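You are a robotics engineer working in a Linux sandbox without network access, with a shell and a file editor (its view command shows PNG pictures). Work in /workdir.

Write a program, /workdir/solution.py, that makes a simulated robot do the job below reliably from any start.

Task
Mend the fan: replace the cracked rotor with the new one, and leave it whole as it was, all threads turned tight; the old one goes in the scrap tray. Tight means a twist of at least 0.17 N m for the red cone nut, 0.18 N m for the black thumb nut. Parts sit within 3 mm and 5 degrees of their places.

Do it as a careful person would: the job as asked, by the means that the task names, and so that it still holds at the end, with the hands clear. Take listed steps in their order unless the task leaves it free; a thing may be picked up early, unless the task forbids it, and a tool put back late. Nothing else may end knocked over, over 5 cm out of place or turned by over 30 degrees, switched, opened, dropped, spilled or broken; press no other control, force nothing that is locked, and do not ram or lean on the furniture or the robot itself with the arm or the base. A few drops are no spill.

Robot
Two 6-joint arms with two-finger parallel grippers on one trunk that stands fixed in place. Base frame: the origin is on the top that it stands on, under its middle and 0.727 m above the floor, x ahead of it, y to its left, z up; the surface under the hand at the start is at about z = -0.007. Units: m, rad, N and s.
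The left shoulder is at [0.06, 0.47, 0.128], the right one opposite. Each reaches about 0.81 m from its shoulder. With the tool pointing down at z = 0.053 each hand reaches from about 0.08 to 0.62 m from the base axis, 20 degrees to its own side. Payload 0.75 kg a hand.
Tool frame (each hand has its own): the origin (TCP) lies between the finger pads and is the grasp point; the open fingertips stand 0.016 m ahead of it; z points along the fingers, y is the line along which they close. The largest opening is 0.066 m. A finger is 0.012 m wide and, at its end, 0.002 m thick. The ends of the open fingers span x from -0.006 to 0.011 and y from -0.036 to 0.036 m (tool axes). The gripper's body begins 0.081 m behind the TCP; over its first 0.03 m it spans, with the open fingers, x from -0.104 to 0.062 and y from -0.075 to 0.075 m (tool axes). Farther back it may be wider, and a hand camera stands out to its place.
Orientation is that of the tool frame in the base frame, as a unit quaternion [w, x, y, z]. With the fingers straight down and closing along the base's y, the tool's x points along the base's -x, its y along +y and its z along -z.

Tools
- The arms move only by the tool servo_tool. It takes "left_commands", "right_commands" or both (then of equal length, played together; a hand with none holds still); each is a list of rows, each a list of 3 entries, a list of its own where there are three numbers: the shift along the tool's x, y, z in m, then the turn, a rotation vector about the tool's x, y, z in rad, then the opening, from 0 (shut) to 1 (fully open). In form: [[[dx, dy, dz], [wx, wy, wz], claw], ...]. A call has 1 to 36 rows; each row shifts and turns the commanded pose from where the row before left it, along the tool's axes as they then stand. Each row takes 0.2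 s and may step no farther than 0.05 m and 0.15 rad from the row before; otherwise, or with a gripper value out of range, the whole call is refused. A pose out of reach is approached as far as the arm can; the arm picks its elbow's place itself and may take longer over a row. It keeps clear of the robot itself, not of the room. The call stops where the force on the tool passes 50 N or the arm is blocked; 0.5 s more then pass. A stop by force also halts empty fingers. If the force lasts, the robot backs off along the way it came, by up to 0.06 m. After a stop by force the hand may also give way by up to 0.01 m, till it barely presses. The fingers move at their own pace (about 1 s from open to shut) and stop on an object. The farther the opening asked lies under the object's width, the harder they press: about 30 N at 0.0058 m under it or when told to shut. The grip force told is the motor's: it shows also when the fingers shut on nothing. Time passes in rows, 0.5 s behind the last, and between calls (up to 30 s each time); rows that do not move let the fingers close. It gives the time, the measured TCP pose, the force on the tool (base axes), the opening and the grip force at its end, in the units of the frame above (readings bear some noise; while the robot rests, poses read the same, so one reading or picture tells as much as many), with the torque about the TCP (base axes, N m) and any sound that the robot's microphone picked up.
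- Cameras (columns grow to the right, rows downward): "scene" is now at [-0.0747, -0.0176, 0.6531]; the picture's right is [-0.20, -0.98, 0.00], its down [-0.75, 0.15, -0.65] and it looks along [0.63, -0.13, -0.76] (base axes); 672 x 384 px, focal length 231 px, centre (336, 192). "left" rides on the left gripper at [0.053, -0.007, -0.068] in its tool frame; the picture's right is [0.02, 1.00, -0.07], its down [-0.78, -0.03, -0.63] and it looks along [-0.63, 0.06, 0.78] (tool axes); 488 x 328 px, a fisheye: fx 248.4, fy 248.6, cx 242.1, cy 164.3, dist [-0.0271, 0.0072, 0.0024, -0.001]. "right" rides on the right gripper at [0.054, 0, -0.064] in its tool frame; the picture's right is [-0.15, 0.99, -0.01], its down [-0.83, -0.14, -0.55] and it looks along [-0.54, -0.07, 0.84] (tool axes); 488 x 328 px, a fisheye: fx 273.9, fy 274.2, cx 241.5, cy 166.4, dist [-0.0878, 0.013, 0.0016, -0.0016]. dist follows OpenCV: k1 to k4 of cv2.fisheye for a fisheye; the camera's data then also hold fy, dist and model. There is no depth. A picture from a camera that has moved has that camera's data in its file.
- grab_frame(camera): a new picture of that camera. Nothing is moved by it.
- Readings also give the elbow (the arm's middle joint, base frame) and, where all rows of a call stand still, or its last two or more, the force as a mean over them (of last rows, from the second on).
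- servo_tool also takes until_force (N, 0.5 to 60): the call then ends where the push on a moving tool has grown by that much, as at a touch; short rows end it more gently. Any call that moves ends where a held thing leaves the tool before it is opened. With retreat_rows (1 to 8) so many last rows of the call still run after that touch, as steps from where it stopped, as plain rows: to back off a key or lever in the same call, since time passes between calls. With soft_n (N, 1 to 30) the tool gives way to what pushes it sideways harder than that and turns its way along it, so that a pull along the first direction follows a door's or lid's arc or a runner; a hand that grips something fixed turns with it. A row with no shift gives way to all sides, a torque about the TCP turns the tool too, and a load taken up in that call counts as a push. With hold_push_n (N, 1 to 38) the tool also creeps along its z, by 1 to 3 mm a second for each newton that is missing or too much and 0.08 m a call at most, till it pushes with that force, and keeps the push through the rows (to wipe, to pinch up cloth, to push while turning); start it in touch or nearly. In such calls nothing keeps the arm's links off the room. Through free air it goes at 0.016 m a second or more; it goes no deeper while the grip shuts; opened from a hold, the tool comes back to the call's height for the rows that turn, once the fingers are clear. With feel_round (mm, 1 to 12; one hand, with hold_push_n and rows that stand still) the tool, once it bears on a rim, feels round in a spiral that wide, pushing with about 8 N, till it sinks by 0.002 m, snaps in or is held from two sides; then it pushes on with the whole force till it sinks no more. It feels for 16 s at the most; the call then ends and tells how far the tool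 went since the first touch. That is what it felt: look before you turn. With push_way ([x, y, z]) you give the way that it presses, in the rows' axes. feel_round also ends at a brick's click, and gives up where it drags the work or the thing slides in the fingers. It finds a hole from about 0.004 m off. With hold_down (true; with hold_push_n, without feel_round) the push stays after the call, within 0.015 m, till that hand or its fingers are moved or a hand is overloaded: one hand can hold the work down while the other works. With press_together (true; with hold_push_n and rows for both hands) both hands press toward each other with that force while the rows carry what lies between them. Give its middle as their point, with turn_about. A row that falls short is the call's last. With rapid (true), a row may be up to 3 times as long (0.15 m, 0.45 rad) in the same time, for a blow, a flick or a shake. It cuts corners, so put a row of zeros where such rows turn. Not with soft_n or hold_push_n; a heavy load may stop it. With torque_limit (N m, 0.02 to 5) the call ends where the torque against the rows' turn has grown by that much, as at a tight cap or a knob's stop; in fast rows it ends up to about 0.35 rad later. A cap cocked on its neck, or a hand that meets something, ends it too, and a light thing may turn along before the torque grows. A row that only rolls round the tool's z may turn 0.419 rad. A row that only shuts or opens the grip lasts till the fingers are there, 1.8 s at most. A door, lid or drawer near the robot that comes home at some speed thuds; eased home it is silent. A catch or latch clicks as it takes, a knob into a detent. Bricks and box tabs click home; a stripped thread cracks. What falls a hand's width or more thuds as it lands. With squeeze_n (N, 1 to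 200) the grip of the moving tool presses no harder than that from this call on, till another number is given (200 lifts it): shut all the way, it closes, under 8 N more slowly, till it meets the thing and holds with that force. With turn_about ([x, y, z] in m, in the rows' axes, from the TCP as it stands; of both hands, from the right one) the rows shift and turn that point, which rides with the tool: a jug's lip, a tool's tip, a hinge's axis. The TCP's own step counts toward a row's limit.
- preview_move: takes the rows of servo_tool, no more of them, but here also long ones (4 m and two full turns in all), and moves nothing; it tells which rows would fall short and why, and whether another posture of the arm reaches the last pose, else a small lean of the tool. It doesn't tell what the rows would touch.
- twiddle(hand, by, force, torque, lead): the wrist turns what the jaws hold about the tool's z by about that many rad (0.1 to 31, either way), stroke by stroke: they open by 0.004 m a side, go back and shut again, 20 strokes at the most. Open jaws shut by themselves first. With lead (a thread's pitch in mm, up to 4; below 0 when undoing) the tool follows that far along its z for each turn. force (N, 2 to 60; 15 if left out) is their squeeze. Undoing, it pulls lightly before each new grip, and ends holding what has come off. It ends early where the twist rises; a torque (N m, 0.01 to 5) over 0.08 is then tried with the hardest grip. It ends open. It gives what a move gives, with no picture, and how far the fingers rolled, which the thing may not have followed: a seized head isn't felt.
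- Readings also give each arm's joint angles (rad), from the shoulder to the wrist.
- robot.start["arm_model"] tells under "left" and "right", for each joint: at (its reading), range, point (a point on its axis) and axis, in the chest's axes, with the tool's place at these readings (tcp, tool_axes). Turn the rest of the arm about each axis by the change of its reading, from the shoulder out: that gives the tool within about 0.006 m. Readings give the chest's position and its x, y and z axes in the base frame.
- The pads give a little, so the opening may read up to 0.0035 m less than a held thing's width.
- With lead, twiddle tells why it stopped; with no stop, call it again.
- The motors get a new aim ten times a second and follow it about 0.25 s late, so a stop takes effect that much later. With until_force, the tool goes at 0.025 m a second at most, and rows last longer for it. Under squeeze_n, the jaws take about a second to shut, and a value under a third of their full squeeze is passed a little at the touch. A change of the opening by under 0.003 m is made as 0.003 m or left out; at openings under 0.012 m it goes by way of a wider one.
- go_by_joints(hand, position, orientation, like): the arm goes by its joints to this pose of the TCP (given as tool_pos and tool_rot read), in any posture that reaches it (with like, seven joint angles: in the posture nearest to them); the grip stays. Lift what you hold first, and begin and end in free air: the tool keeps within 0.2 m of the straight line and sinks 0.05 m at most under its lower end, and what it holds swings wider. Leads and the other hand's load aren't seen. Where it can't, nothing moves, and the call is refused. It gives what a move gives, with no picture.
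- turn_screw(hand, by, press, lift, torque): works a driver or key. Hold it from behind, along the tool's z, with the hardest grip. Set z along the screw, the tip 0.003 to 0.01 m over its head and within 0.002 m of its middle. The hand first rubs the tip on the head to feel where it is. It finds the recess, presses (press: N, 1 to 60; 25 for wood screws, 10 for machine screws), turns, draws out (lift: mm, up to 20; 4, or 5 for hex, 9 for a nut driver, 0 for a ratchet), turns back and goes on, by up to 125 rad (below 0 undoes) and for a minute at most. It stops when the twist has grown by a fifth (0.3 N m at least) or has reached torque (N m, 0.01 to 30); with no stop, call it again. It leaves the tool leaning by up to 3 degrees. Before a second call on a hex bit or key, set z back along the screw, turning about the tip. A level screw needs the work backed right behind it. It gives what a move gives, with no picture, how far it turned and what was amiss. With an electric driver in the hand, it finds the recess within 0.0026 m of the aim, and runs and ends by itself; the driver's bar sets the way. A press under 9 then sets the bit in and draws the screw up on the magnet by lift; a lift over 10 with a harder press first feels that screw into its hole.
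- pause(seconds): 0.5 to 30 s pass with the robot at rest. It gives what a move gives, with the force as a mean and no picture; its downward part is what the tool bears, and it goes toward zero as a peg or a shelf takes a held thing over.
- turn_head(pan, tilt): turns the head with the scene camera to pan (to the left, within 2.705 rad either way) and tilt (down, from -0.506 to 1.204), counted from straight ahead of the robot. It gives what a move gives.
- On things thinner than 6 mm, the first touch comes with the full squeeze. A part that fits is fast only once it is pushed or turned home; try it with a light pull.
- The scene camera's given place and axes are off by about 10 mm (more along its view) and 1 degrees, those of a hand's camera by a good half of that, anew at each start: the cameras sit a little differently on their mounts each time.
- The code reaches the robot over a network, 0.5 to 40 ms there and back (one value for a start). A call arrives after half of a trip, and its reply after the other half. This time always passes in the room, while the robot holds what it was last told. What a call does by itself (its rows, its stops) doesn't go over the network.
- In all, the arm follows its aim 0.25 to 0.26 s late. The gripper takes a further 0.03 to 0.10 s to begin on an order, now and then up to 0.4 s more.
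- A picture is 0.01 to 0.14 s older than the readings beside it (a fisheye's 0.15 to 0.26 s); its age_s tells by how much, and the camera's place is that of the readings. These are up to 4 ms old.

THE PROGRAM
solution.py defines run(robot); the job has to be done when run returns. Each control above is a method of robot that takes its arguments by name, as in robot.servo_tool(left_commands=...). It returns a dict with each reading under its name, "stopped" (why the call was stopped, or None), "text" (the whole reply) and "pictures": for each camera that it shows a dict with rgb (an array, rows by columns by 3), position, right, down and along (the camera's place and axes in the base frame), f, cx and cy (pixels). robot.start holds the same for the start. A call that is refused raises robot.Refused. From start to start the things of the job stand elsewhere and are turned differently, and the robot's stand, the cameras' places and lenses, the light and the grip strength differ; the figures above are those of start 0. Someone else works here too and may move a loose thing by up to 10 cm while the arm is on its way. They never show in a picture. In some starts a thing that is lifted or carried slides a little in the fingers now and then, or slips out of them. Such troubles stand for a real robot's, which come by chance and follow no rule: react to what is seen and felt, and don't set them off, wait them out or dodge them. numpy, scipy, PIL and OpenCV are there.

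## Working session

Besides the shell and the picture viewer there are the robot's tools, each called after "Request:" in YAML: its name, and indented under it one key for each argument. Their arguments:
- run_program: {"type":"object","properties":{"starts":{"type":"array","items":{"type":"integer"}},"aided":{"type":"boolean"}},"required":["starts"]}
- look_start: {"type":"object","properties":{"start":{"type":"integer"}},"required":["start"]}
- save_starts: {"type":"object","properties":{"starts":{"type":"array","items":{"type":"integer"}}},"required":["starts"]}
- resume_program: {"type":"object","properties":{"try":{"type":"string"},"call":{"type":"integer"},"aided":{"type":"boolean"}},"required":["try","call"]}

Start 0 reads:
time_s: 0.0
left_tool_pos: [0.3533, 0.3893, 0.3199]
left_tool_rot: [-0.009, 0.0, 1.0, 0.002]
left_wrist_force: [-0.2, -0.5, 0.1]
left_ft_torque: [0.03, 0.03, 0.01]
left_gripper_width: 0.0661
left_grip_force: 0.0
left_joint angles: [0.267, -0.127, 0.0, 1.407, 0.002, 1.881, 0.267]
left_elbow: [0.0801, 0.465, 0.433]
right_tool_pos: [0.3487, -0.0448, 0.2412]
right_tool_rot: [-0.007, -0.005, 1.0, -0.009]
right_wrist_force: [-0.1, -0.4, -0.2]
right_ft_torque: [0.01, 0.01, 0.03]
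right_gripper_width: 0.0661
right_grip_force: 0.1
right_joint angles: [0.974, 0.796, 0.0, 0.271, 0.002, 2.1, 0.963]
right_elbow: [0.204, -0.2581, 0.2959]
chest position: [0.0001, -0.0, 0.128]
chest axes: [[1.0, 0.0, 0.0], [0.0, 1.0, 0.0], [0.0, 0.0, 1.0]]
head pan, tilt: [-0.202, 0.866]
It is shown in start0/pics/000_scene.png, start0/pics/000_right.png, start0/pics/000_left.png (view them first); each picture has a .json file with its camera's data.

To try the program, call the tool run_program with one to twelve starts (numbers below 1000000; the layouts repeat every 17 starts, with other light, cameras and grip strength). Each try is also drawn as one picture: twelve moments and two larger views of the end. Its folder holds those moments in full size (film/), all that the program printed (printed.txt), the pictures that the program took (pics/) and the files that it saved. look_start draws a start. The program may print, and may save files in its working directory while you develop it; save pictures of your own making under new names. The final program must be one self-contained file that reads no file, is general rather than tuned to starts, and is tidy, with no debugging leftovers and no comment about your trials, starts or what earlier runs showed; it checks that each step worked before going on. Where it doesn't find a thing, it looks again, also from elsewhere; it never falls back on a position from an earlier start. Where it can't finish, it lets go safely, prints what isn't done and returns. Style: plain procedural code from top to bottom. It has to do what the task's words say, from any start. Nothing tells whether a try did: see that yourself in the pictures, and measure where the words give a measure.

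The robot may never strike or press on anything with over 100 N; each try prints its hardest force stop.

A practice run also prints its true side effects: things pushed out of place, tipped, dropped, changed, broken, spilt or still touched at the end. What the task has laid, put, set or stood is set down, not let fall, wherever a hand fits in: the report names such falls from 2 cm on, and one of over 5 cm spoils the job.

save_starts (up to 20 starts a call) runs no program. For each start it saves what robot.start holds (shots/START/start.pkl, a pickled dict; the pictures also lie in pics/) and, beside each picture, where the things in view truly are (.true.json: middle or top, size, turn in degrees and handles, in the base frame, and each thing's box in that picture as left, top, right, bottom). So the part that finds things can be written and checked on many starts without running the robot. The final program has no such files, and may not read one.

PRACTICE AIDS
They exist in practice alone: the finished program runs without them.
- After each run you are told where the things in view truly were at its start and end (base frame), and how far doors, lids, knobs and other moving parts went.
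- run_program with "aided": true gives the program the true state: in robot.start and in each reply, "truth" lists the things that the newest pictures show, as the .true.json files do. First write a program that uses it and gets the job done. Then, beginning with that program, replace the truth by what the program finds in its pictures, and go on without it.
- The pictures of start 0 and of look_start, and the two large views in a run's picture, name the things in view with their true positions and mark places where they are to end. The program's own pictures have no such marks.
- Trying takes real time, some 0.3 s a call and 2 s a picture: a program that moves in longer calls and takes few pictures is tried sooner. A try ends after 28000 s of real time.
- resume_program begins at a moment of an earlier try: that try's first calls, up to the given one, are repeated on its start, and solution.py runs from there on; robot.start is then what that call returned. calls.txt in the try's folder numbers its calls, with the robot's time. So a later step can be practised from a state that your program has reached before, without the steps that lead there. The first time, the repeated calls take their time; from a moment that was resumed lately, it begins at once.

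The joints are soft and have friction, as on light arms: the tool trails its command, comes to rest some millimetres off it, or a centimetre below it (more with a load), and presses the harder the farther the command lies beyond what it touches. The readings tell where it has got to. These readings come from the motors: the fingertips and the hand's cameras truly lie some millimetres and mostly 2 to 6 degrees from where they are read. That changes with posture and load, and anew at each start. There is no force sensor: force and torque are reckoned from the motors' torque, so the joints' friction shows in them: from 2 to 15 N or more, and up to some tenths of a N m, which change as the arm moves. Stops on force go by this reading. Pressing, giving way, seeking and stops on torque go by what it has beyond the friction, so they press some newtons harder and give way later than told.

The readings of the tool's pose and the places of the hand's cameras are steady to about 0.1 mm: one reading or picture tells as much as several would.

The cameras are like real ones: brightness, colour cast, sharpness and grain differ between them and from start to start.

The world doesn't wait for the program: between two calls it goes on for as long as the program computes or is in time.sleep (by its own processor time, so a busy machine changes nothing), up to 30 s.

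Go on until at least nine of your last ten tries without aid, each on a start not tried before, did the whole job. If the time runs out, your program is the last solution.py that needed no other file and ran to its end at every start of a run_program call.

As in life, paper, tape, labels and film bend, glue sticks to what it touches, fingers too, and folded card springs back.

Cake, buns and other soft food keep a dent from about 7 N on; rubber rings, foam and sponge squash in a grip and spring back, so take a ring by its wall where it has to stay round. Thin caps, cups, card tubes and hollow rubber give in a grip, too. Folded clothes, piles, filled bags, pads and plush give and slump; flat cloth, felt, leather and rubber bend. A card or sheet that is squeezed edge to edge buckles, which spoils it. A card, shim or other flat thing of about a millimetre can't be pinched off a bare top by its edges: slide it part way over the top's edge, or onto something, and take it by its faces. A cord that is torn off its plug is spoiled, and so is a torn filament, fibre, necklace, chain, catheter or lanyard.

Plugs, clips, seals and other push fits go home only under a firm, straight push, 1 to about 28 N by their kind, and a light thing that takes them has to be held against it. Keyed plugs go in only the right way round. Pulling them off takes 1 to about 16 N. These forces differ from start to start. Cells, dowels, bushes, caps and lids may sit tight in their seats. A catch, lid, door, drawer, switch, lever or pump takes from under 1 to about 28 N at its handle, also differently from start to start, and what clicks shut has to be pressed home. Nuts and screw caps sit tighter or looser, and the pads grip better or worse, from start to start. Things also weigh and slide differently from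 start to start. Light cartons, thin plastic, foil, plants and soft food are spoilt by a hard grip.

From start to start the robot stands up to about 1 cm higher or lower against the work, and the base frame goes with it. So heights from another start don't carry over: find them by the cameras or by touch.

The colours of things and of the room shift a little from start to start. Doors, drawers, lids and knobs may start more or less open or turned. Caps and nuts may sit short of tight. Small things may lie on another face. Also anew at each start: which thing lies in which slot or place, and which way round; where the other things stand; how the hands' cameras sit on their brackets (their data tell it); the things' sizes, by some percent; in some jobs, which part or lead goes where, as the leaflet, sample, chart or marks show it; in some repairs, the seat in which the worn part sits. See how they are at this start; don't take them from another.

```bash
cd /workdir; ls -laR . | head -50; cat start0/pics/*.json; nproc; free -g; python3 -V; pip list 2>/dev/null
```

```text
.:
total 16
drwxr-xr-x  4 agent agent 4096 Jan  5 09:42 .
drwxr-xr-x 22 root  root  4096 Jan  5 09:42 ..
drwxr-xr-x  2 agent agent 4096 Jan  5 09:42 pics
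drwxr-xr-x  3 agent agent 4096 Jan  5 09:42 start0

./pics:
total 8
drwxr-xr-x 2 agent agent 4096 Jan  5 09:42 .
drwxr-xr-x 4 agent agent 4096 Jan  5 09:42 ..

./start0:
total 12
drwxr-xr-x 3 agent agent 4096 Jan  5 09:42 .
drwxr-xr-x 4 agent agent 4096 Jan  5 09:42 ..
drwxr-xr-x 2 agent agent 4096 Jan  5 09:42 pics

./start0/pics:
total 844
drwxr-xr-x 2 agent agent   4096 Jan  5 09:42 .
drwxr-xr-x 3 agent agent   4096 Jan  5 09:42 ..
-rw-r--r-- 1 agent agent    272 Jan  1  1970 000_left.json
-rw-r--r-- 1 agent agent 256473 Jan  1  1970 000_left.png
-rw-r--r-- 1 agent agent    277 Jan  1  1970 000_right.json
-rw-r--r-- 1 agent agent 221072 Jan  1  1970 000_right.png
-rw-r--r-- 1 agent agent    201 Jan  1  1970 000_scene.json
-rw-r--r-- 1 agent agent 361365 Jan  1  1970 000_scene.png
{"position": [0.3006, 0.3827, 0.3888], "right": [-0.0167, 0.9973, 0.072], "down": [0.7883, -0.0312, 0.6145], "along": [0.615, 0.067, -0.7856], "f": 248.4, "cx": 242.1, "cy": 164.3, "fy": 248.6, "dist": [-0.0271, 0.0072, 0.0024, -0.001], "model": "fisheye", "age_s": 0.184}{"position": [0.2959, -0.0444, 0.3058], "right": [0.1417, 0.9899, -0.0043], "down": [0.8332, -0.1169, 0.5406], "along": [0.5346, -0.0802, -0.8413], "f": 273.9, "cx": 241.5, "cy": 166.4, "fy": 274.2, "dist": [-0.0878, 0.013, 0.0016, -0.0016], "model": "fisheye", "age_s": 0.239}{"position": [-0.0747, -0.0176, 0.6531], "right": [-0.2011, -0.9796, 0.0], "down": [-0.7464, 0.1533, -0.6477], "along": [0.6344, -0.1303, -0.7619], "f": 230.7, "cx": 336.0, "cy": 192.0, "age_s": 0.044}2
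               total        used        free      shared  buff/cache   available
Mem:               3           0           3           0           0           3
Swap:              0           0           0
Python 3.13.15
```

View /workdir/start0/pics/000_scene.png

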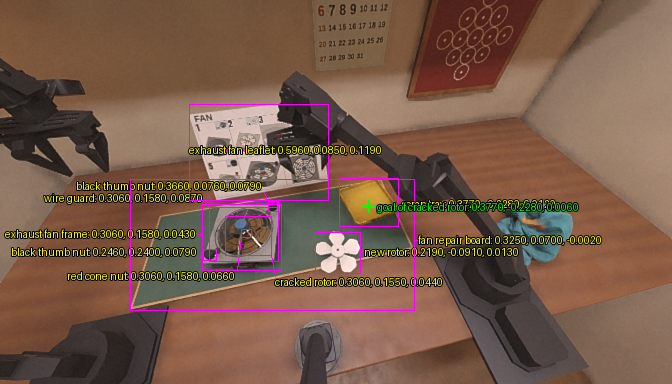

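View /workdir/start0/pics/000_right.png

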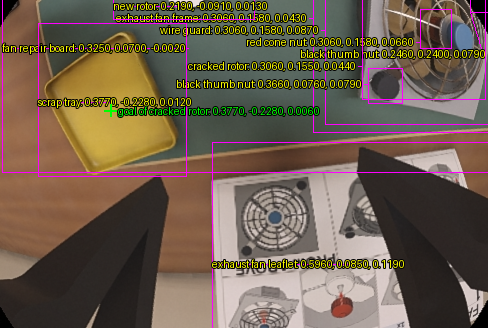

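View /workdir/start0/pics/000_left.png

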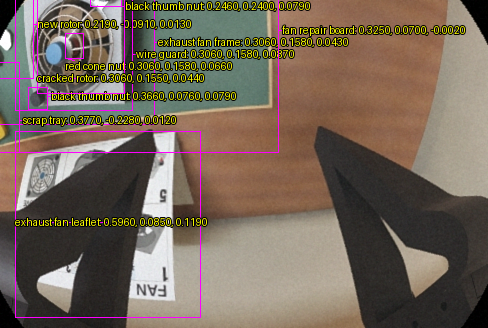

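Request:
save_starts:
  starts: [0,1,2,3,4,5,6,7,8,9,10,11,12,13,14,15,16]

```text
shots/0: start.pkl, pics/000_scene.true.json, pics/000_right.true.json, pics/000_left.true.json
shots/1: start.pkl, pics/000_scene.true.json, pics/000_right.true.json, pics/000_left.true.json
shots/2: start.pkl, pics/000_scene.true.json, pics/000_right.true.json, pics/000_left.true.json
shots/3: start.pkl, pics/000_scene.true.json, pics/000_right.true.json, pics/000_left.true.json
shots/4: start.pkl, pics/000_scene.true.json, pics/000_right.true.json, pics/000_left.true.json
shots/5: start.pkl, pics/000_scene.true.json, pics/000_right.true.json, pics/000_left.true.json
shots/6: start.pkl, pics/000_scene.true.json, pics/000_right.true.json, pics/000_left.true.json
shots/7: start.pkl, pics/000_scene.true.json, pics/000_right.true.json, pics/000_left.true.json
shots/8: start.pkl, pics/000_scene.true.json, pics/000_right.true.json, pics/000_left.true.json
shots/9: start.pkl, pics/000_scene.true.json, pics/000_right.true.json, pics/000_left.true.json
shots/10: start.pkl, pics/000_scene.true.json, pics/000_right.true.json, pics/000_left.true.json
shots/11: start.pkl, pics/000_scene.true.json, pics/000_right.true.json, pics/000_left.true.json
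shots/12: start.pkl, pics/000_scene.true.json, pics/000_right.true.json, pics/000_left.true.json
shots/13: start.pkl, pics/000_scene.true.json, pics/000_right.true.json, pics/000_left.true.json
shots/14: start.pkl, pics/000_scene.true.json, pics/000_right.true.json, pics/000_left.true.json
shots/15: start.pkl, pics/000_scene.true.json, pics/000_right.true.json, pics/000_left.true.json
shots/16: start.pkl, pics/000_scene.true.json, pics/000_right.true.json, pics/000_left.true.json
```

Request:
look_start:
  start: 1

```text
time_s: 0.0
left_tool_pos: [0.352, 0.2262, 0.2451]
left_tool_rot: [-0.008, 0.002, 1.0, 0.007]
left_wrist_force: [0.3, 0.2, 0.4]
left_ft_torque: [0.0, 0.05, 0.01]
left_gripper_width: 0.0659
left_grip_force: 0.1
left_joint angles: [0.696, 0.087, 0.0, 1.407, 0.0, 1.67, 0.691]
left_elbow: [0.126, 0.4151, 0.422]
right_tool_pos: [0.3311, -0.1181, 0.2436]
right_tool_rot: [-0.007, -0.005, 1.0, -0.009]
right_wrist_force: [-0.7, 0.3, 0.5]
right_ft_torque: [-0.03, -0.01, -0.03]
right_gripper_width: 0.0659
right_grip_force: 0.1
right_joint angles: [0.915, 0.328, 0.0, 1.073, 0.002, 1.765, 0.904]
right_elbow: [0.1542, -0.3489, 0.3932]
chest position: [-0.0001, 0.0001, 0.128]
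chest axes: [[1.0, 0.0, 0.0], [0.0, 1.0, 0.0], [0.0, 0.0, 1.0]]
head pan, tilt: [0.03, 0.967]
pictures: runs/002_start1/pics/000_scene.png, runs/002_start1/pics/000_right.png, runs/002_start1/pics/000_left.png
```

```bash
cd /workdir; ls shots/0/pics; cat shots/0/pics/000_scene.true.json; python3 -c "
import pickle
d=pickle.load(open('shots/0/start.pkl','rb'))
for k,v in d.items():
    if k=='pictures':
        for c,p in v.items(): print(c,{a:(b if a!='rgb' else b.shape) for a,b in p.items()})
    else: print(k,':',v)
"; python3 -c "import cv2, numpy, scipy; print(cv2.__version__, numpy.__version__, scipy.__version__)"; python3 -c "import matplotlib"; python3 -c "import torch"; python3 -c "import sklearn"; which gcc g++
```

```text
000_left.json
000_left.png
000_left.true.json
000_right.json
000_right.png
000_right.true.json
000_scene.json
000_scene.png
000_scene.true.json
{"time_s": 0.0, "things": [{"name": "exhaust fan frame", "centre": [0.306, 0.158, 0.043], "size": [0.182, 0.182, 0.081], "yaw": -99.0, "tilt": 0, "foot_top_z": [0.002, 0.083], "box": [202, 204, 281, 270]}, {"name": "new rotor", "centre": [0.219, -0.091, 0.013], "size": [0.124, 0.13, 0.023], "yaw": -8.0, "tilt": 0, "foot_top_z": [0.002, 0.025], "box": [315, 232, 360, 273]}, {"name": "wire guard", "centre": [0.306, 0.158, 0.087], "size": [0.172, 0.172, 0.038], "yaw": -99.0, "tilt": 0, "foot_top_z": [0.068, 0.106], "box": [209, 207, 278, 261]}, {"name": "red cone nut", "centre": [0.306, 0.158, 0.066], "size": [0.029, 0.029, 0.022], "yaw": -99.0, "tilt": 0, "foot_top_z": [0.056, 0.077], "box": [241, 229, 251, 237]}, {"name": "black thumb nut", "centre": [0.246, 0.24, 0.079], "size": [0.024, 0.024, 0.015], "yaw": -99.0, "tilt": 0, "foot_top_z": [0.072, 0.087], "box": [203, 249, 216, 260]}, {"name": "black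 thumb nut", "centre": [0.366, 0.076, 0.079], "size": [0.024, 0.024, 0.015], "yaw": -99.0, "tilt": 0, "foot_top_z": [0.072, 0.087], "box": [268, 202, 278, 211]}, {"name": "cracked rotor", "centre": [0.306, 0.155, 0.044], "size": [0.124, 0.13, 0.023], "yaw": -99.0, "tilt": 0, "foot_top_z": [0.032, 0.055], "box": [225, 216, 271, 255]}, {"name": "scrap tray", "top": [0.377, -0.228, 0.006], "size": [0.144, 0.144], "yaw": 101.0}, {"name": "fan repair board", "centre": [0.325, 0.07, -0.002], "size": [0.769, 0.289, 0.008], "yaw": -89.0, "tilt": 0, "foot_top_z": [-0.007, 0.002], "box": [130, 179, 414, 310]}, {"name": "scrap tray", "centre": [0.377, -0.228, 0.012], "size": [0.153, 0.153, 0.021], "yaw": -79.0, "tilt": 0, "foot_top_z": [0.002, 0.023], "box": [339, 178, 398, 226]}, {"name": "exhaust fan leaflet", "centre": [0.596, 0.085, 0.119], "size": [0.399, 0.183, 0.252], "yaw": -88.0, "tilt": 0, "foot_top_z": [-0.007, 0.245], "box": [189, 104, 328, 200]}]}stopped : None
text : time_s: 0.0
left_tool_pos: [0.3533, 0.3893, 0.3199]
left_tool_rot: [-0.009, 0.0, 1.0, 0.002]
left_wrist_force: [-0.2, -0.5, 0.1]
left_ft_torque: [0.03, 0.03, 0.01]
left_gripper_width: 0.0661
left_grip_force: 0.0
left_joint angles: [0.267, -0.127, 0.0, 1.407, 0.002, 1.881, 0.267]
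left_elbow: [0.0801, 0.465, 0.433]
right_tool_pos: [0.3487, -0.0448, 0.2412]
right_tool_rot: [-0.007, -0.005, 1.0, -0.009]
right_wrist_force: [-0.1, -0.4, -0.2]
right_ft_torque: [0.01, 0.01, 0.03]
right_gripper_width: 0.0661
right_grip_force: 0.1
right_joint angles: [0.974, 0.796, 0.0, 0.271, 0.002, 2.1, 0.963]
right_elbow: [0.204, -0.2581, 0.2959]
chest position: [0.0001, -0.0, 0.128]
chest axes: [[1.0, 0.0, 0.0], [0.0, 1.0, 0.0], [0.0, 0.0, 1.0]]
head pan, tilt: [-0.202, 0.866]
time_s : 0.0
left_tool_pos : [0.3533, 0.3893, 0.3199]
left_tool_rot : [-0.009, 0.0, 1.0, 0.002]
left_wrist_force : [-0.2, -0.5, 0.1]
left_ft_torque : [0.03, 0.03, 0.01]
left_gripper_width : 0.0661
left_grip_force : 0.0
left_joint angles : [0.267, -0.127, 0.0, 1.407, 0.002, 1.881, 0.267]
left_elbow : [0.0801, 0.465, 0.433]
right_tool_pos : [0.3487, -0.0448, 0.2412]
right_tool_rot : [-0.007, -0.005, 1.0, -0.009]
right_wrist_force : [-0.1, -0.4, -0.2]
right_ft_torque : [0.01, 0.01, 0.03]
right_gripper_width : 0.0661
right_grip_force : 0.1
right_joint angles : [0.974, 0.796, 0.0, 0.271, 0.002, 2.1, 0.963]
right_elbow : [0.204, -0.2581, 0.2959]
chest position : [0.0001, -0.0, 0.128]
chest axes : [[1.0, 0.0, 0.0], [0.0, 1.0, 0.0], [0.0, 0.0, 1.0]]
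head pan, tilt : [-0.202, 0.866]
scene {'position': array([-0.0747, -0.0176,  0.6531]), 'right': array([-0.2011, -0.9796,  0.    ]), 'down': array([-0.7464,  0.1533, -0.6477]), 'along': array([ 0.6344, -0.1303, -0.7619]), 'f': 230.7, 'cx': 336.0, 'cy': 192.0, 'age_s': 0.044, 'rgb': (384, 672, 3)}
right {'position': array([ 0.2959, -0.0444,  0.3058]), 'right': array([ 0.1417,  0.9899, -0.0043]), 'down': array([ 0.8332, -0.1169,  0.5406]), 'along': array([ 0.5346, -0.0802, -0.8413]), 'f': 273.9, 'cx': 241.5, 'cy': 166.4, 'fy': 274.2, 'dist': array([-0.0878,  0.013 ,  0.0016, -0.0016]), 'model': 'fisheye', 'age_s': 0.239, 'rgb': (328, 488, 3)}
left {'position': array([0.3006, 0.3827, 0.3888]), 'right': array([-0.0167,  0.9973,  0.072 ]), 'down': array([ 0.7883, -0.0312,  0.6145]), 'along': array([ 0.615 ,  0.067 , -0.7856]), 'f': 248.4, 'cx': 242.1, 'cy': 164.3, 'fy': 248.6, 'dist': array([-0.0271,  0.0072,  0.0024, -0.001 ]), 'model': 'fisheye', 'age_s': 0.184, 'rgb': (328, 488, 3)}
arm_model : {'left': {'at': [0.26773, -0.12811, 0.00017, 1.40674, 0.0014, 1.88234, 0.26704], 'range': [[-3.05433, 3.05433], [-1.81514, 1.22173], [0.0, 0.0], [0.03491, 3.10669], [-3.05433, 3.05433], [-1.8326, 2.19911], [-3.05433, 3.05433]], 'point': [[0.06, 0.47, -0.048], [0.06, 0.47, 0.0], [0.06, 0.47, 0.0], [0.08, 0.4645, 0.3052], [0.2647, 0.4138, 0.3628], [0.3571, 0.3885, 0.3916], [0.3551, 0.3889, 0.2869]], 'axis': [[0.0, 0.0, -1.0], [0.2646, 0.9644, 0.0], [0.0, 0.0, 0.0], [0.2646, 0.9644, 0.0], [-0.9235, 0.2534, -0.288], [0.265, 0.9642, -0.0013], [0.019, -0.0039, 0.9998]], 'slides': [False, False, False, False, False, False, False], 'tcp': [0.3533, 0.3893, 0.1919], 'tool_axes': [[-0.9998, 0.0003, 0.0182], [0.0004, 1.0, 0.0039], [-0.0182, 0.0039, -0.9998]]}, 'right': {'at': [0.97407, 0.79517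, 0.0, 0.27018, 0.00192, 2.09946, 0.96412], 'range': [[-3.05433, 3.05433], [-1.81514, 1.22173], [0.0, 0.0], [0.03491, 3.10669], [-3.05433, 3.05433], [-1.8326, 2.19911], [-3.05433, 3.05433]], 'point': [[0.06, -0.47, -0.048], [0.06, -0.47, 0.0], [0.06, -0.47, 0.0], [0.2038, -0.2583, 0.1676], [0.3021, -0.1136, 0.2644], [0.3513, -0.0412, 0.3128], [0.3498, -0.0431, 0.2081]], 'axis': [[0.0, 0.0, 1.0], [-0.8272, 0.5619, 0.0], [0.0, 0.0, 0.0], [-0.8272, 0.5619, 0.0], [0.4917, 0.7237, 0.4842], [-0.8277, 0.5612, 0.0017], [-0.0144, -0.0182, -0.9997]], 'slides': [False, False, False, False, False, False, False], 'tcp': [0.3485, -0.0448, 0.1132], 'tool_axes': [[-0.9999, -0.01, 0.0137], [-0.0102, 0.9998, -0.0181], [-0.0136, -0.0182, -0.9997]]}}
4.12.0 2.3.5 1.16.1Traceback (most recent call last):
  File "<string>", line 1, in <module>
    import matplotlib
ModuleNotFoundError: No module named 'matplotlib'
Traceback (most recent call last):
  File "<string>", line 1, in <module>
    import torch
ModuleNotFoundError: No module named 'torch'
Traceback (most recent call last):
  File "<string>", line 1, in <module>
    import sklearn
ModuleNotFoundError: No module named 'sklearn'
which: no gcc in (/usr/local/sbin:/usr/local/bin:/usr/sbin:/usr/bin:/sbin:/bin)
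which: no g++ in (/usr/local/sbin:/usr/local/bin:/usr/sbin:/usr/bin:/sbin:/bin)
```

View /workdir/runs/002_start1/pics/000_scene.png

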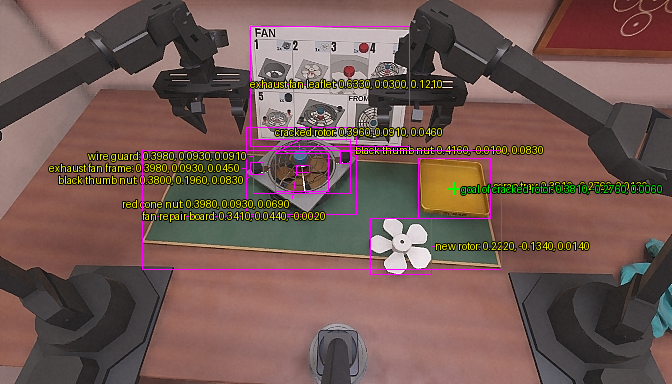

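```bash
cd /workdir; cat > survey.py <<'E'
import json,pickle,numpy as np,cv2
for s in range(17):
    t=json.load(open(f'shots/{s}/pics/000_scene.true.json'))['things']
    d=pickle.load(open(f'shots/{s}/start.pkl','rb'))
    print('==',s,d['left_tool_pos'],d['right_tool_pos'],d['head pan, tilt'],[(p['rgb'].shape[:2],p['f']) for p in d['pictures'].values()])
    for x in t:
        if 'centre' in x: print('   ',x['name'][:14].ljust(14),x['centre'],x['size'],x['yaw'],x['foot_top_z'])
E
python3 survey.py | head -130
python3 -c "
import cv2,numpy as np
ims=[cv2.imread(f'shots/{s}/pics/000_scene.png') for s in range(17)]
ims.append(ims[0]*0)
for k in range(2):
    cv2.imwrite(f'pics/all{k}.png',np.vstack([np.hstack(ims[9*k+3*i:9*k+3*i+3]) for i in range(3)]))
"
```

```text
== 0 [0.3533, 0.3893, 0.3199] [0.3487, -0.0448, 0.2412] [-0.202, 0.866] [((384, 672), 230.7), ((328, 488), 273.9), ((328, 488), 248.4)]
    exhaust fan fr [0.306, 0.158, 0.043] [0.182, 0.182, 0.081] -99.0 [0.002, 0.083]
    new rotor      [0.219, -0.091, 0.013] [0.124, 0.13, 0.023] -8.0 [0.002, 0.025]
    wire guard     [0.306, 0.158, 0.087] [0.172, 0.172, 0.038] -99.0 [0.068, 0.106]
    red cone nut   [0.306, 0.158, 0.066] [0.029, 0.029, 0.022] -99.0 [0.056, 0.077]
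    black thumb nu [0.246, 0.24, 0.079] [0.024, 0.024, 0.015] -99.0 [0.072, 0.087]
    black thumb nu [0.366, 0.076, 0.079] [0.024, 0.024, 0.015] -99.0 [0.072, 0.087]
    cracked rotor  [0.306, 0.155, 0.044] [0.124, 0.13, 0.023] -99.0 [0.032, 0.055]
    fan repair boa [0.325, 0.07, -0.002] [0.769, 0.289, 0.008] -89.0 [-0.007, 0.002]
    scrap tray     [0.377, -0.228, 0.012] [0.153, 0.153, 0.021] -79.0 [0.002, 0.023]
    exhaust fan le [0.596, 0.085, 0.119] [0.399, 0.183, 0.252] -88.0 [-0.007, 0.245]
== 1 [0.352, 0.2262, 0.2451] [0.3311, -0.1181, 0.2436] [0.03, 0.967] [((384, 672), 313.8), ((328, 488), 248.1), ((328, 488), 259.8)]
    exhaust fan fr [0.398, 0.093, 0.045] [0.188, 0.188, 0.084] -125.0 [0.003, 0.087]
    new rotor      [0.222, -0.134, 0.014] [0.129, 0.135, 0.024] 89.0 [0.003, 0.026]
    wire guard     [0.398, 0.093, 0.091] [0.178, 0.178, 0.039] -125.0 [0.071, 0.11]
    red cone nut   [0.398, 0.093, 0.069] [0.03, 0.03, 0.022] -125.0 [0.058, 0.08]
    black thumb nu [0.38, 0.196, 0.083] [0.025, 0.025, 0.016] -125.0 [0.075, 0.091]
    black thumb nu [0.416, -0.01, 0.083] [0.025, 0.025, 0.016] -125.0 [0.075, 0.091]
    cracked rotor  [0.396, 0.091, 0.046] [0.129, 0.135, 0.024] -125.0 [0.034, 0.058]
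    scrap tray     [0.381, -0.276, 0.013] [0.158, 0.158, 0.022] -96.0 [0.003, 0.024]
    fan repair boa [0.341, 0.044, -0.002] [0.802, 0.281, 0.009] -93.0 [-0.006, 0.003]
    exhaust fan le [0.633, 0.03, 0.121] [0.404, 0.185, 0.255] -93.0 [-0.006, 0.249]
== 2 [0.3423, 0.0858, 0.2499] [0.3116, -0.1649, 0.2506] [-0.126, 1.035] [((384, 672), 312.0), ((328, 488), 260.8), ((328, 488), 273.0)]
    exhaust fan fr [0.306, 0.044, 0.051] [0.195, 0.195, 0.087] -48.0 [0.008, 0.095]
    new rotor      [0.187, -0.164, 0.02] [0.133, 0.14, 0.025] -65.0 [0.008, 0.032]
    wire guard     [0.306, 0.044, 0.099] [0.184, 0.184, 0.041] -48.0 [0.079, 0.12]
    red cone nut   [0.306, 0.044, 0.077] [0.031, 0.031, 0.023] -48.0 [0.065, 0.088]
    black thumb nu [0.197, 0.049, 0.091] [0.026, 0.026, 0.016] -48.0 [0.083, 0.099]
    black thumb nu [0.414, 0.038, 0.091] [0.026, 0.026, 0.016] -48.0 [0.083, 0.099]
    cracked rotor  [0.308, 0.042, 0.053] [0.133, 0.14, 0.025] -48.0 [0.04, 0.065]
    fan repair boa [0.311, -0.002, 0.003] [0.819, 0.285, 0.009] -92.0 [-0.001, 0.008]
    scrap tray     [0.361, -0.328, 0.019] [0.164, 0.164, 0.023] 88.0 [0.008, 0.03]
    exhaust fan le [0.591, -0.017, 0.123] [0.394, 0.181, 0.249] -93.0 [-0.001, 0.248]
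== 3 [0.3258, 0.1362, 0.2431] [0.3212, -0.1457, 0.2435] [-0.4, 1.072] [((384, 672), 251.0), ((328, 488), 263.9), ((328, 488), 258.9)]
    exhaust fan fr [0.348, 0.062, 0.043] [0.197, 0.197, 0.088] -92.0 [-0.001, 0.088]
    new rotor      [0.183, -0.158, 0.01] [0.135, 0.141, 0.025] -153.0 [-0.016, 0.035]
    wire guard     [0.348, 0.062, 0.092] [0.186, 0.186, 0.041] -92.0 [0.071, 0.112]
    red cone nut   [0.348, 0.062, 0.069] [0.031, 0.031, 0.023] -92.0 [0.058, 0.081]
    black thumb nu [0.273, 0.143, 0.083] [0.026, 0.026, 0.017] -92.0 [0.075, 0.092]
    black thumb nu [0.424, -0.018, 0.083] [0.026, 0.026, 0.017] -92.0 [0.075, 0.092]
    cracked rotor  [0.349, 0.06, 0.045] [0.135, 0.141, 0.025] -92.0 [0.033, 0.057]
    fan repair boa [0.364, 0.051, -0.005] [0.759, 0.287, 0.009] -96.0 [-0.009, -0.001]
    scrap tray     [0.396, -0.248, 0.011] [0.166, 0.166, 0.023] 83.0 [-0.001, 0.022]
    exhaust fan le [0.641, 0.032, 0.114] [0.391, 0.179, 0.247] -98.0 [-0.009, 0.237]
== 4 [0.2914, 0.2008, 0.271] [0.3429, -0.0763, 0.2455] [-0.033, 1.134] [((384, 672), 281.7), ((328, 488), 272.6), ((328, 488), 266.8)]
    exhaust fan fr [0.239, 0.103, 0.047] [0.192, 0.192, 0.086] -41.0 [0.004, 0.09]
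    new rotor      [0.286, -0.117, 0.016] [0.132, 0.138, 0.024] -29.0 [0.004, 0.028]
    wire guard     [0.239, 0.103, 0.094] [0.182, 0.182, 0.04] -41.0 [0.074, 0.114]
    red cone nut   [0.239, 0.103, 0.072] [0.03, 0.03, 0.023] -41.0 [0.061, 0.084]
    black thumb nu [0.132, 0.097, 0.086] [0.025, 0.025, 0.016] -41.0 [0.078, 0.094]
    black thumb nu [0.346, 0.11, 0.086] [0.025, 0.025, 0.016] -41.0 [0.078, 0.094]
    cracked rotor  [0.241, 0.102, 0.048] [0.132, 0.138, 0.024] -41.0 [0.036, 0.061]
    fan repair boa [0.276, -0.03, 0.0] [0.772, 0.28, 0.009] -84.0 [-0.005, 0.004]
    exhaust fan le [0.547, -0.014, 0.119] [0.391, 0.179, 0.247] -90.0 [-0.005, 0.242]
    scrap tray     [0.366, -0.328, 0.015] [0.162, 0.162, 0.022] 96.0 [0.004, 0.026]
== 5 [0.2771, 0.0807, 0.2706] [0.3037, -0.18, 0.2862] [-0.115, 0.817] [((384, 672), 245.0), ((328, 488), 264.8), ((328, 488), 261.5)]
    exhaust fan fr [0.359, 0.03, 0.047] [0.188, 0.188, 0.084] -71.0 [0.005, 0.089]
    new rotor      [0.235, -0.236, 0.016] [0.128, 0.134, 0.024] -9.0 [0.005, 0.028]
    wire guard     [0.359, 0.03, 0.093] [0.178, 0.178, 0.039] -71.0 [0.073, 0.112]
    red cone nut   [0.359, 0.03, 0.071] [0.03, 0.03, 0.022] -71.0 [0.06, 0.082]
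    black thumb nu [0.266, 0.077, 0.085] [0.025, 0.025, 0.016] -71.0 [0.077, 0.093]
    black thumb nu [0.453, -0.017, 0.085] [0.025, 0.025, 0.016] -71.0 [0.077, 0.093]
    cracked rotor  [0.361, 0.027, 0.048] [0.128, 0.134, 0.024] -71.0 [0.036, 0.06]
    fan repair boa [0.327, -0.045, 0.0] [0.776, 0.282, 0.009] -87.0 [-0.004, 0.005]
    scrap tray     [0.405, -0.339, 0.016] [0.158, 0.158, 0.022] -89.0 [0.005, 0.026]
    exhaust fan le [0.607, 0.002, 0.125] [0.408, 0.187, 0.258] -85.0 [-0.004, 0.254]
== 6 [0.3358, 0.1075, 0.2474] [0.3098, -0.168, 0.2485] [-0.204, 1.037] [((384, 672), 308.9), ((328, 488), 257.4), ((328, 488), 251.4)]
    exhaust fan fr [0.324, -0.013, 0.048] [0.188, 0.188, 0.084] -81.0 [0.006, 0.09]
    new rotor      [0.255, -0.237, 0.018] [0.129, 0.135, 0.024] -85.0 [0.006, 0.03]
    wire guard     [0.324, -0.013, 0.094] [0.178, 0.178, 0.039] -81.0 [0.075, 0.114]
    red cone nut   [0.324, -0.013, 0.073] [0.03, 0.03, 0.022] -81.0 [0.062, 0.084]
    black thumb nu [0.24, 0.049, 0.086] [0.025, 0.025, 0.016] -81.0 [0.078, 0.094]
    black thumb nu [0.409, -0.075, 0.086] [0.025, 0.025, 0.016] -81.0 [0.078, 0.094]
    cracked rotor  [0.325, -0.016, 0.05] [0.129, 0.135, 0.024] -81.0 [0.038, 0.062]
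    fan repair boa [0.305, -0.039, 0.002] [0.796, 0.287, 0.008] -85.0 [-0.002, 0.006]
    scrap tray     [0.394, -0.348, 0.017] [0.158, 0.158, 0.022] 98.0 [0.006, 0.028]
    exhaust fan le [0.597, -0.025, 0.127] [0.408, 0.187, 0.258] -91.0 [-0.002, 0.255]
== 7 [0.3011, 0.1859, 0.2511] [0.3339, -0.1083, 0.2497] [-0.412, 1.044] [((384, 672), 244.2), ((328, 488), 267.7), ((328, 488), 263.2)]
    exhaust fan fr [0.318, 0.085, 0.05] [0.193, 0.193, 0.086] -93.0 [0.007, 0.094]
    new rotor      [0.174, -0.156, 0.018] [0.132, 0.138, 0.024] 12.0 [-0.006, 0.042]
    wire guard     [0.318, 0.085, 0.098] [0.182, 0.182, 0.04] -93.0 [0.077, 0.118]
    red cone nut   [0.318, 0.085, 0.076] [0.03, 0.03, 0.023] -93.0 [0.064, 0.087]
    black thumb nu [0.246, 0.165, 0.089] [0.025, 0.025, 0.016] -93.0 [0.081, 0.098]
    black thumb nu [0.39, 0.005, 0.089] [0.025, 0.025, 0.016] -93.0 [0.081, 0.098]
    cracked rotor  [0.318, 0.083, 0.052] [0.132, 0.138, 0.024] -93.0 [0.04, 0.064]
    scrap tray     [0.369, -0.26, 0.018] [0.162, 0.162, 0.022] -170.0 [0.007, 0.03]
    fan repair boa [0.33, 0.05, 0.003] [0.819, 0.292, 0.008] -91.0 [-0.001, 0.007]
    exhaust fan le [0.6, 0.06, 0.131] [0.418, 0.192, 0.264] -91.0 [-0.001, 0.263]
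== 8 [0.3314, 0.2554, 0.2518] [0.2833, -0.0476, 0.2738] [0.22, 1.051] [((384, 672), 257.4), ((328, 488), 251.2), ((328, 488), 275.6)]
    exhaust fan fr [0.336, 0.172, 0.051] [0.205, 0.205, 0.092] -52.0 [0.005, 0.097]
    new rotor      [0.197, -0.069, 0.017] [0.14, 0.147, 0.026] 179.0 [-0.008, 0.042]
    wire guard     [0.336, 0.172, 0.101] [0.194, 0.194, 0.043] -52.0 [0.079, 0.122]
    red cone nut   [0.336, 0.172, 0.078] [0.032, 0.032, 0.024] -52.0 [0.065, 0.09]
    black thumb nu [0.222, 0.186, 0.092] [0.027, 0.027, 0.017] -52.0 [0.084, 0.101]
    black thumb nu [0.449, 0.158, 0.092] [0.027, 0.027, 0.017] -52.0 [0.084, 0.101]
    cracked rotor  [0.338, 0.17, 0.052] [0.14, 0.147, 0.026] -52.0 [0.039, 0.065]
    fan repair boa [0.351, 0.073, 0.0] [0.76, 0.291, 0.009] -91.0 [-0.004, 0.005]
    scrap tray     [0.404, -0.219, 0.017] [0.173, 0.173, 0.024] -92.0 [0.005, 0.028]
    exhaust fan le [0.609, -0.066, 0.121] [0.396, 0.182, 0.25] -92.0 [-0.004, 0.246]
== 9 [0.3077, 0.1743, 0.2757] [0.3142, -0.1596, 0.243] [-0.117, 1.117] [((384, 672), 268.6), ((328, 488), 264.3), ((328, 488), 269.5)]
    exhaust fan fr [0.352, 0.068, 0.043] [0.181, 0.181, 0.081] -34.0 [0.002, 0.083]
    new rotor      [0.172, -0.177, 0.014] [0.124, 0.13, 0.023] -88.0 [0.002, 0.025]
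    wire guard     [0.352, 0.068, 0.087] [0.171, 0.171, 0.038] -34.0 [0.068, 0.106]
    red cone nut   [0.352, 0.068, 0.067] [0.029, 0.029, 0.021] -34.0 [0.056, 0.077]
    black thumb nu [0.253, 0.048, 0.08] [0.024, 0.024, 0.015] -34.0 [0.072, 0.087]
    black thumb nu [0.451, 0.088, 0.08] [0.024, 0.024, 0.015] -34.0 [0.072, 0.087]
    cracked rotor  [0.354, 0.067, 0.044] [0.124, 0.13, 0.023] -34.0 [0.033, 0.056]
    scrap tray     [0.359, -0.265, 0.013] [0.153, 0.153, 0.021] -100.0 [0.002, 0.023]
    fan repair boa [0.313, 0.024, -0.002] [0.784, 0.292, 0.008] -88.0 [-0.006, 0.002]
    exhaust fan le [0.594, 0.144, 0.12] [0.399, 0.183, 0.252] -85.0 [-0.006, 0.246]
== 10 [0.3079, 0.1747, 0.241] [0.3309, -0.119, 0.2659] [-0.243, 1.091] [((384, 672), 261.8), ((328, 488), 243.6), ((328, 488), 271.7)]
    exhaust fan fr [0.401, 0.068, 0.041] [0.179, 0.179, 0.08] -114.0 [0.001, 0.081]
    new rotor      [0.256, -0.116, 0.012] [0.123, 0.129, 0.023] 30.0 [0.001, 0.023]
    wire guard     [0.401, 0.068, 0.085] [0.17, 0.17, 0.038] -114.0 [0.066, 0.104]
    red cone nut   [0.401, 0.068, 0.064] [0.028, 0.028, 0.021] -114.0 [0.054, 0.075]
    black thumb nu [0.365, 0.162, 0.077] [0.024, 0.024, 0.015] -114.0 [0.07, 0.085]
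    black thumb nu [0.437, -0.025, 0.077] [0.024, 0.024, 0.015] -114.0 [0.07, 0.085]
    cracked rotor  [0.4, 0.066, 0.042] [0.123, 0.129, 0.023] -114.0 [0.031, 0.054]
    fan repair boa [0.36, 0.04, -0.004] [0.817, 0.292, 0.009] -88.0 [-0.008, 0.001]
    scrap tray     [0.413, -0.272, 0.011] [0.151, 0.151, 0.021] 91.0 [0.001, 0.022]
    exhaust fan le [0.621, 0.024, 0.122] [0.41, 0.188, 0.259] -88.0 [-0.008, 0.251]
== 11 [0.2673, 0.2326, 0.3215] [0.2859, -0.02, 0.2421] [-0.218, 1.093] [((384, 672), 286.0), ((328, 488), 261.5), ((328, 488), 262.4)]
    exhaust fan fr [0.25, 0.176, 0.044] [0.178, 0.178, 0.08] -85.0 [0.004, 0.083]
    new rotor      [0.214, -0.164, 0.015] [0.122, 0.127, 0.022] -161.0 [0.004, 0.026]
    wire guard     [0.25, 0.176, 0.087] [0.168, 0.168, 0.037] -85.0 [0.069, 0.106]
    red cone nut   [0.25, 0.176, 0.067] [0.028, 0.028, 0.021] -85.0 [0.056, 0.078]
    black thumb nu [0.174, 0.24, 0.08] [0.023, 0.023, 0.015] -85.0 [0.072, 0.087]
    black thumb nu [0.326, 0.113, 0.08] [0.023, 0.023, 0.015] -85.0 [0.072, 0.087]
    cracked rotor  [0.25, 0.174, 0.045] [0.122, 0.127, 0.022] -85.0 [0.034, 0.056]
    fan repair boa [0.312, 0.024, -0.001] [0.789, 0.294, 0.009] -88.0 [-0.005, 0.004]
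```

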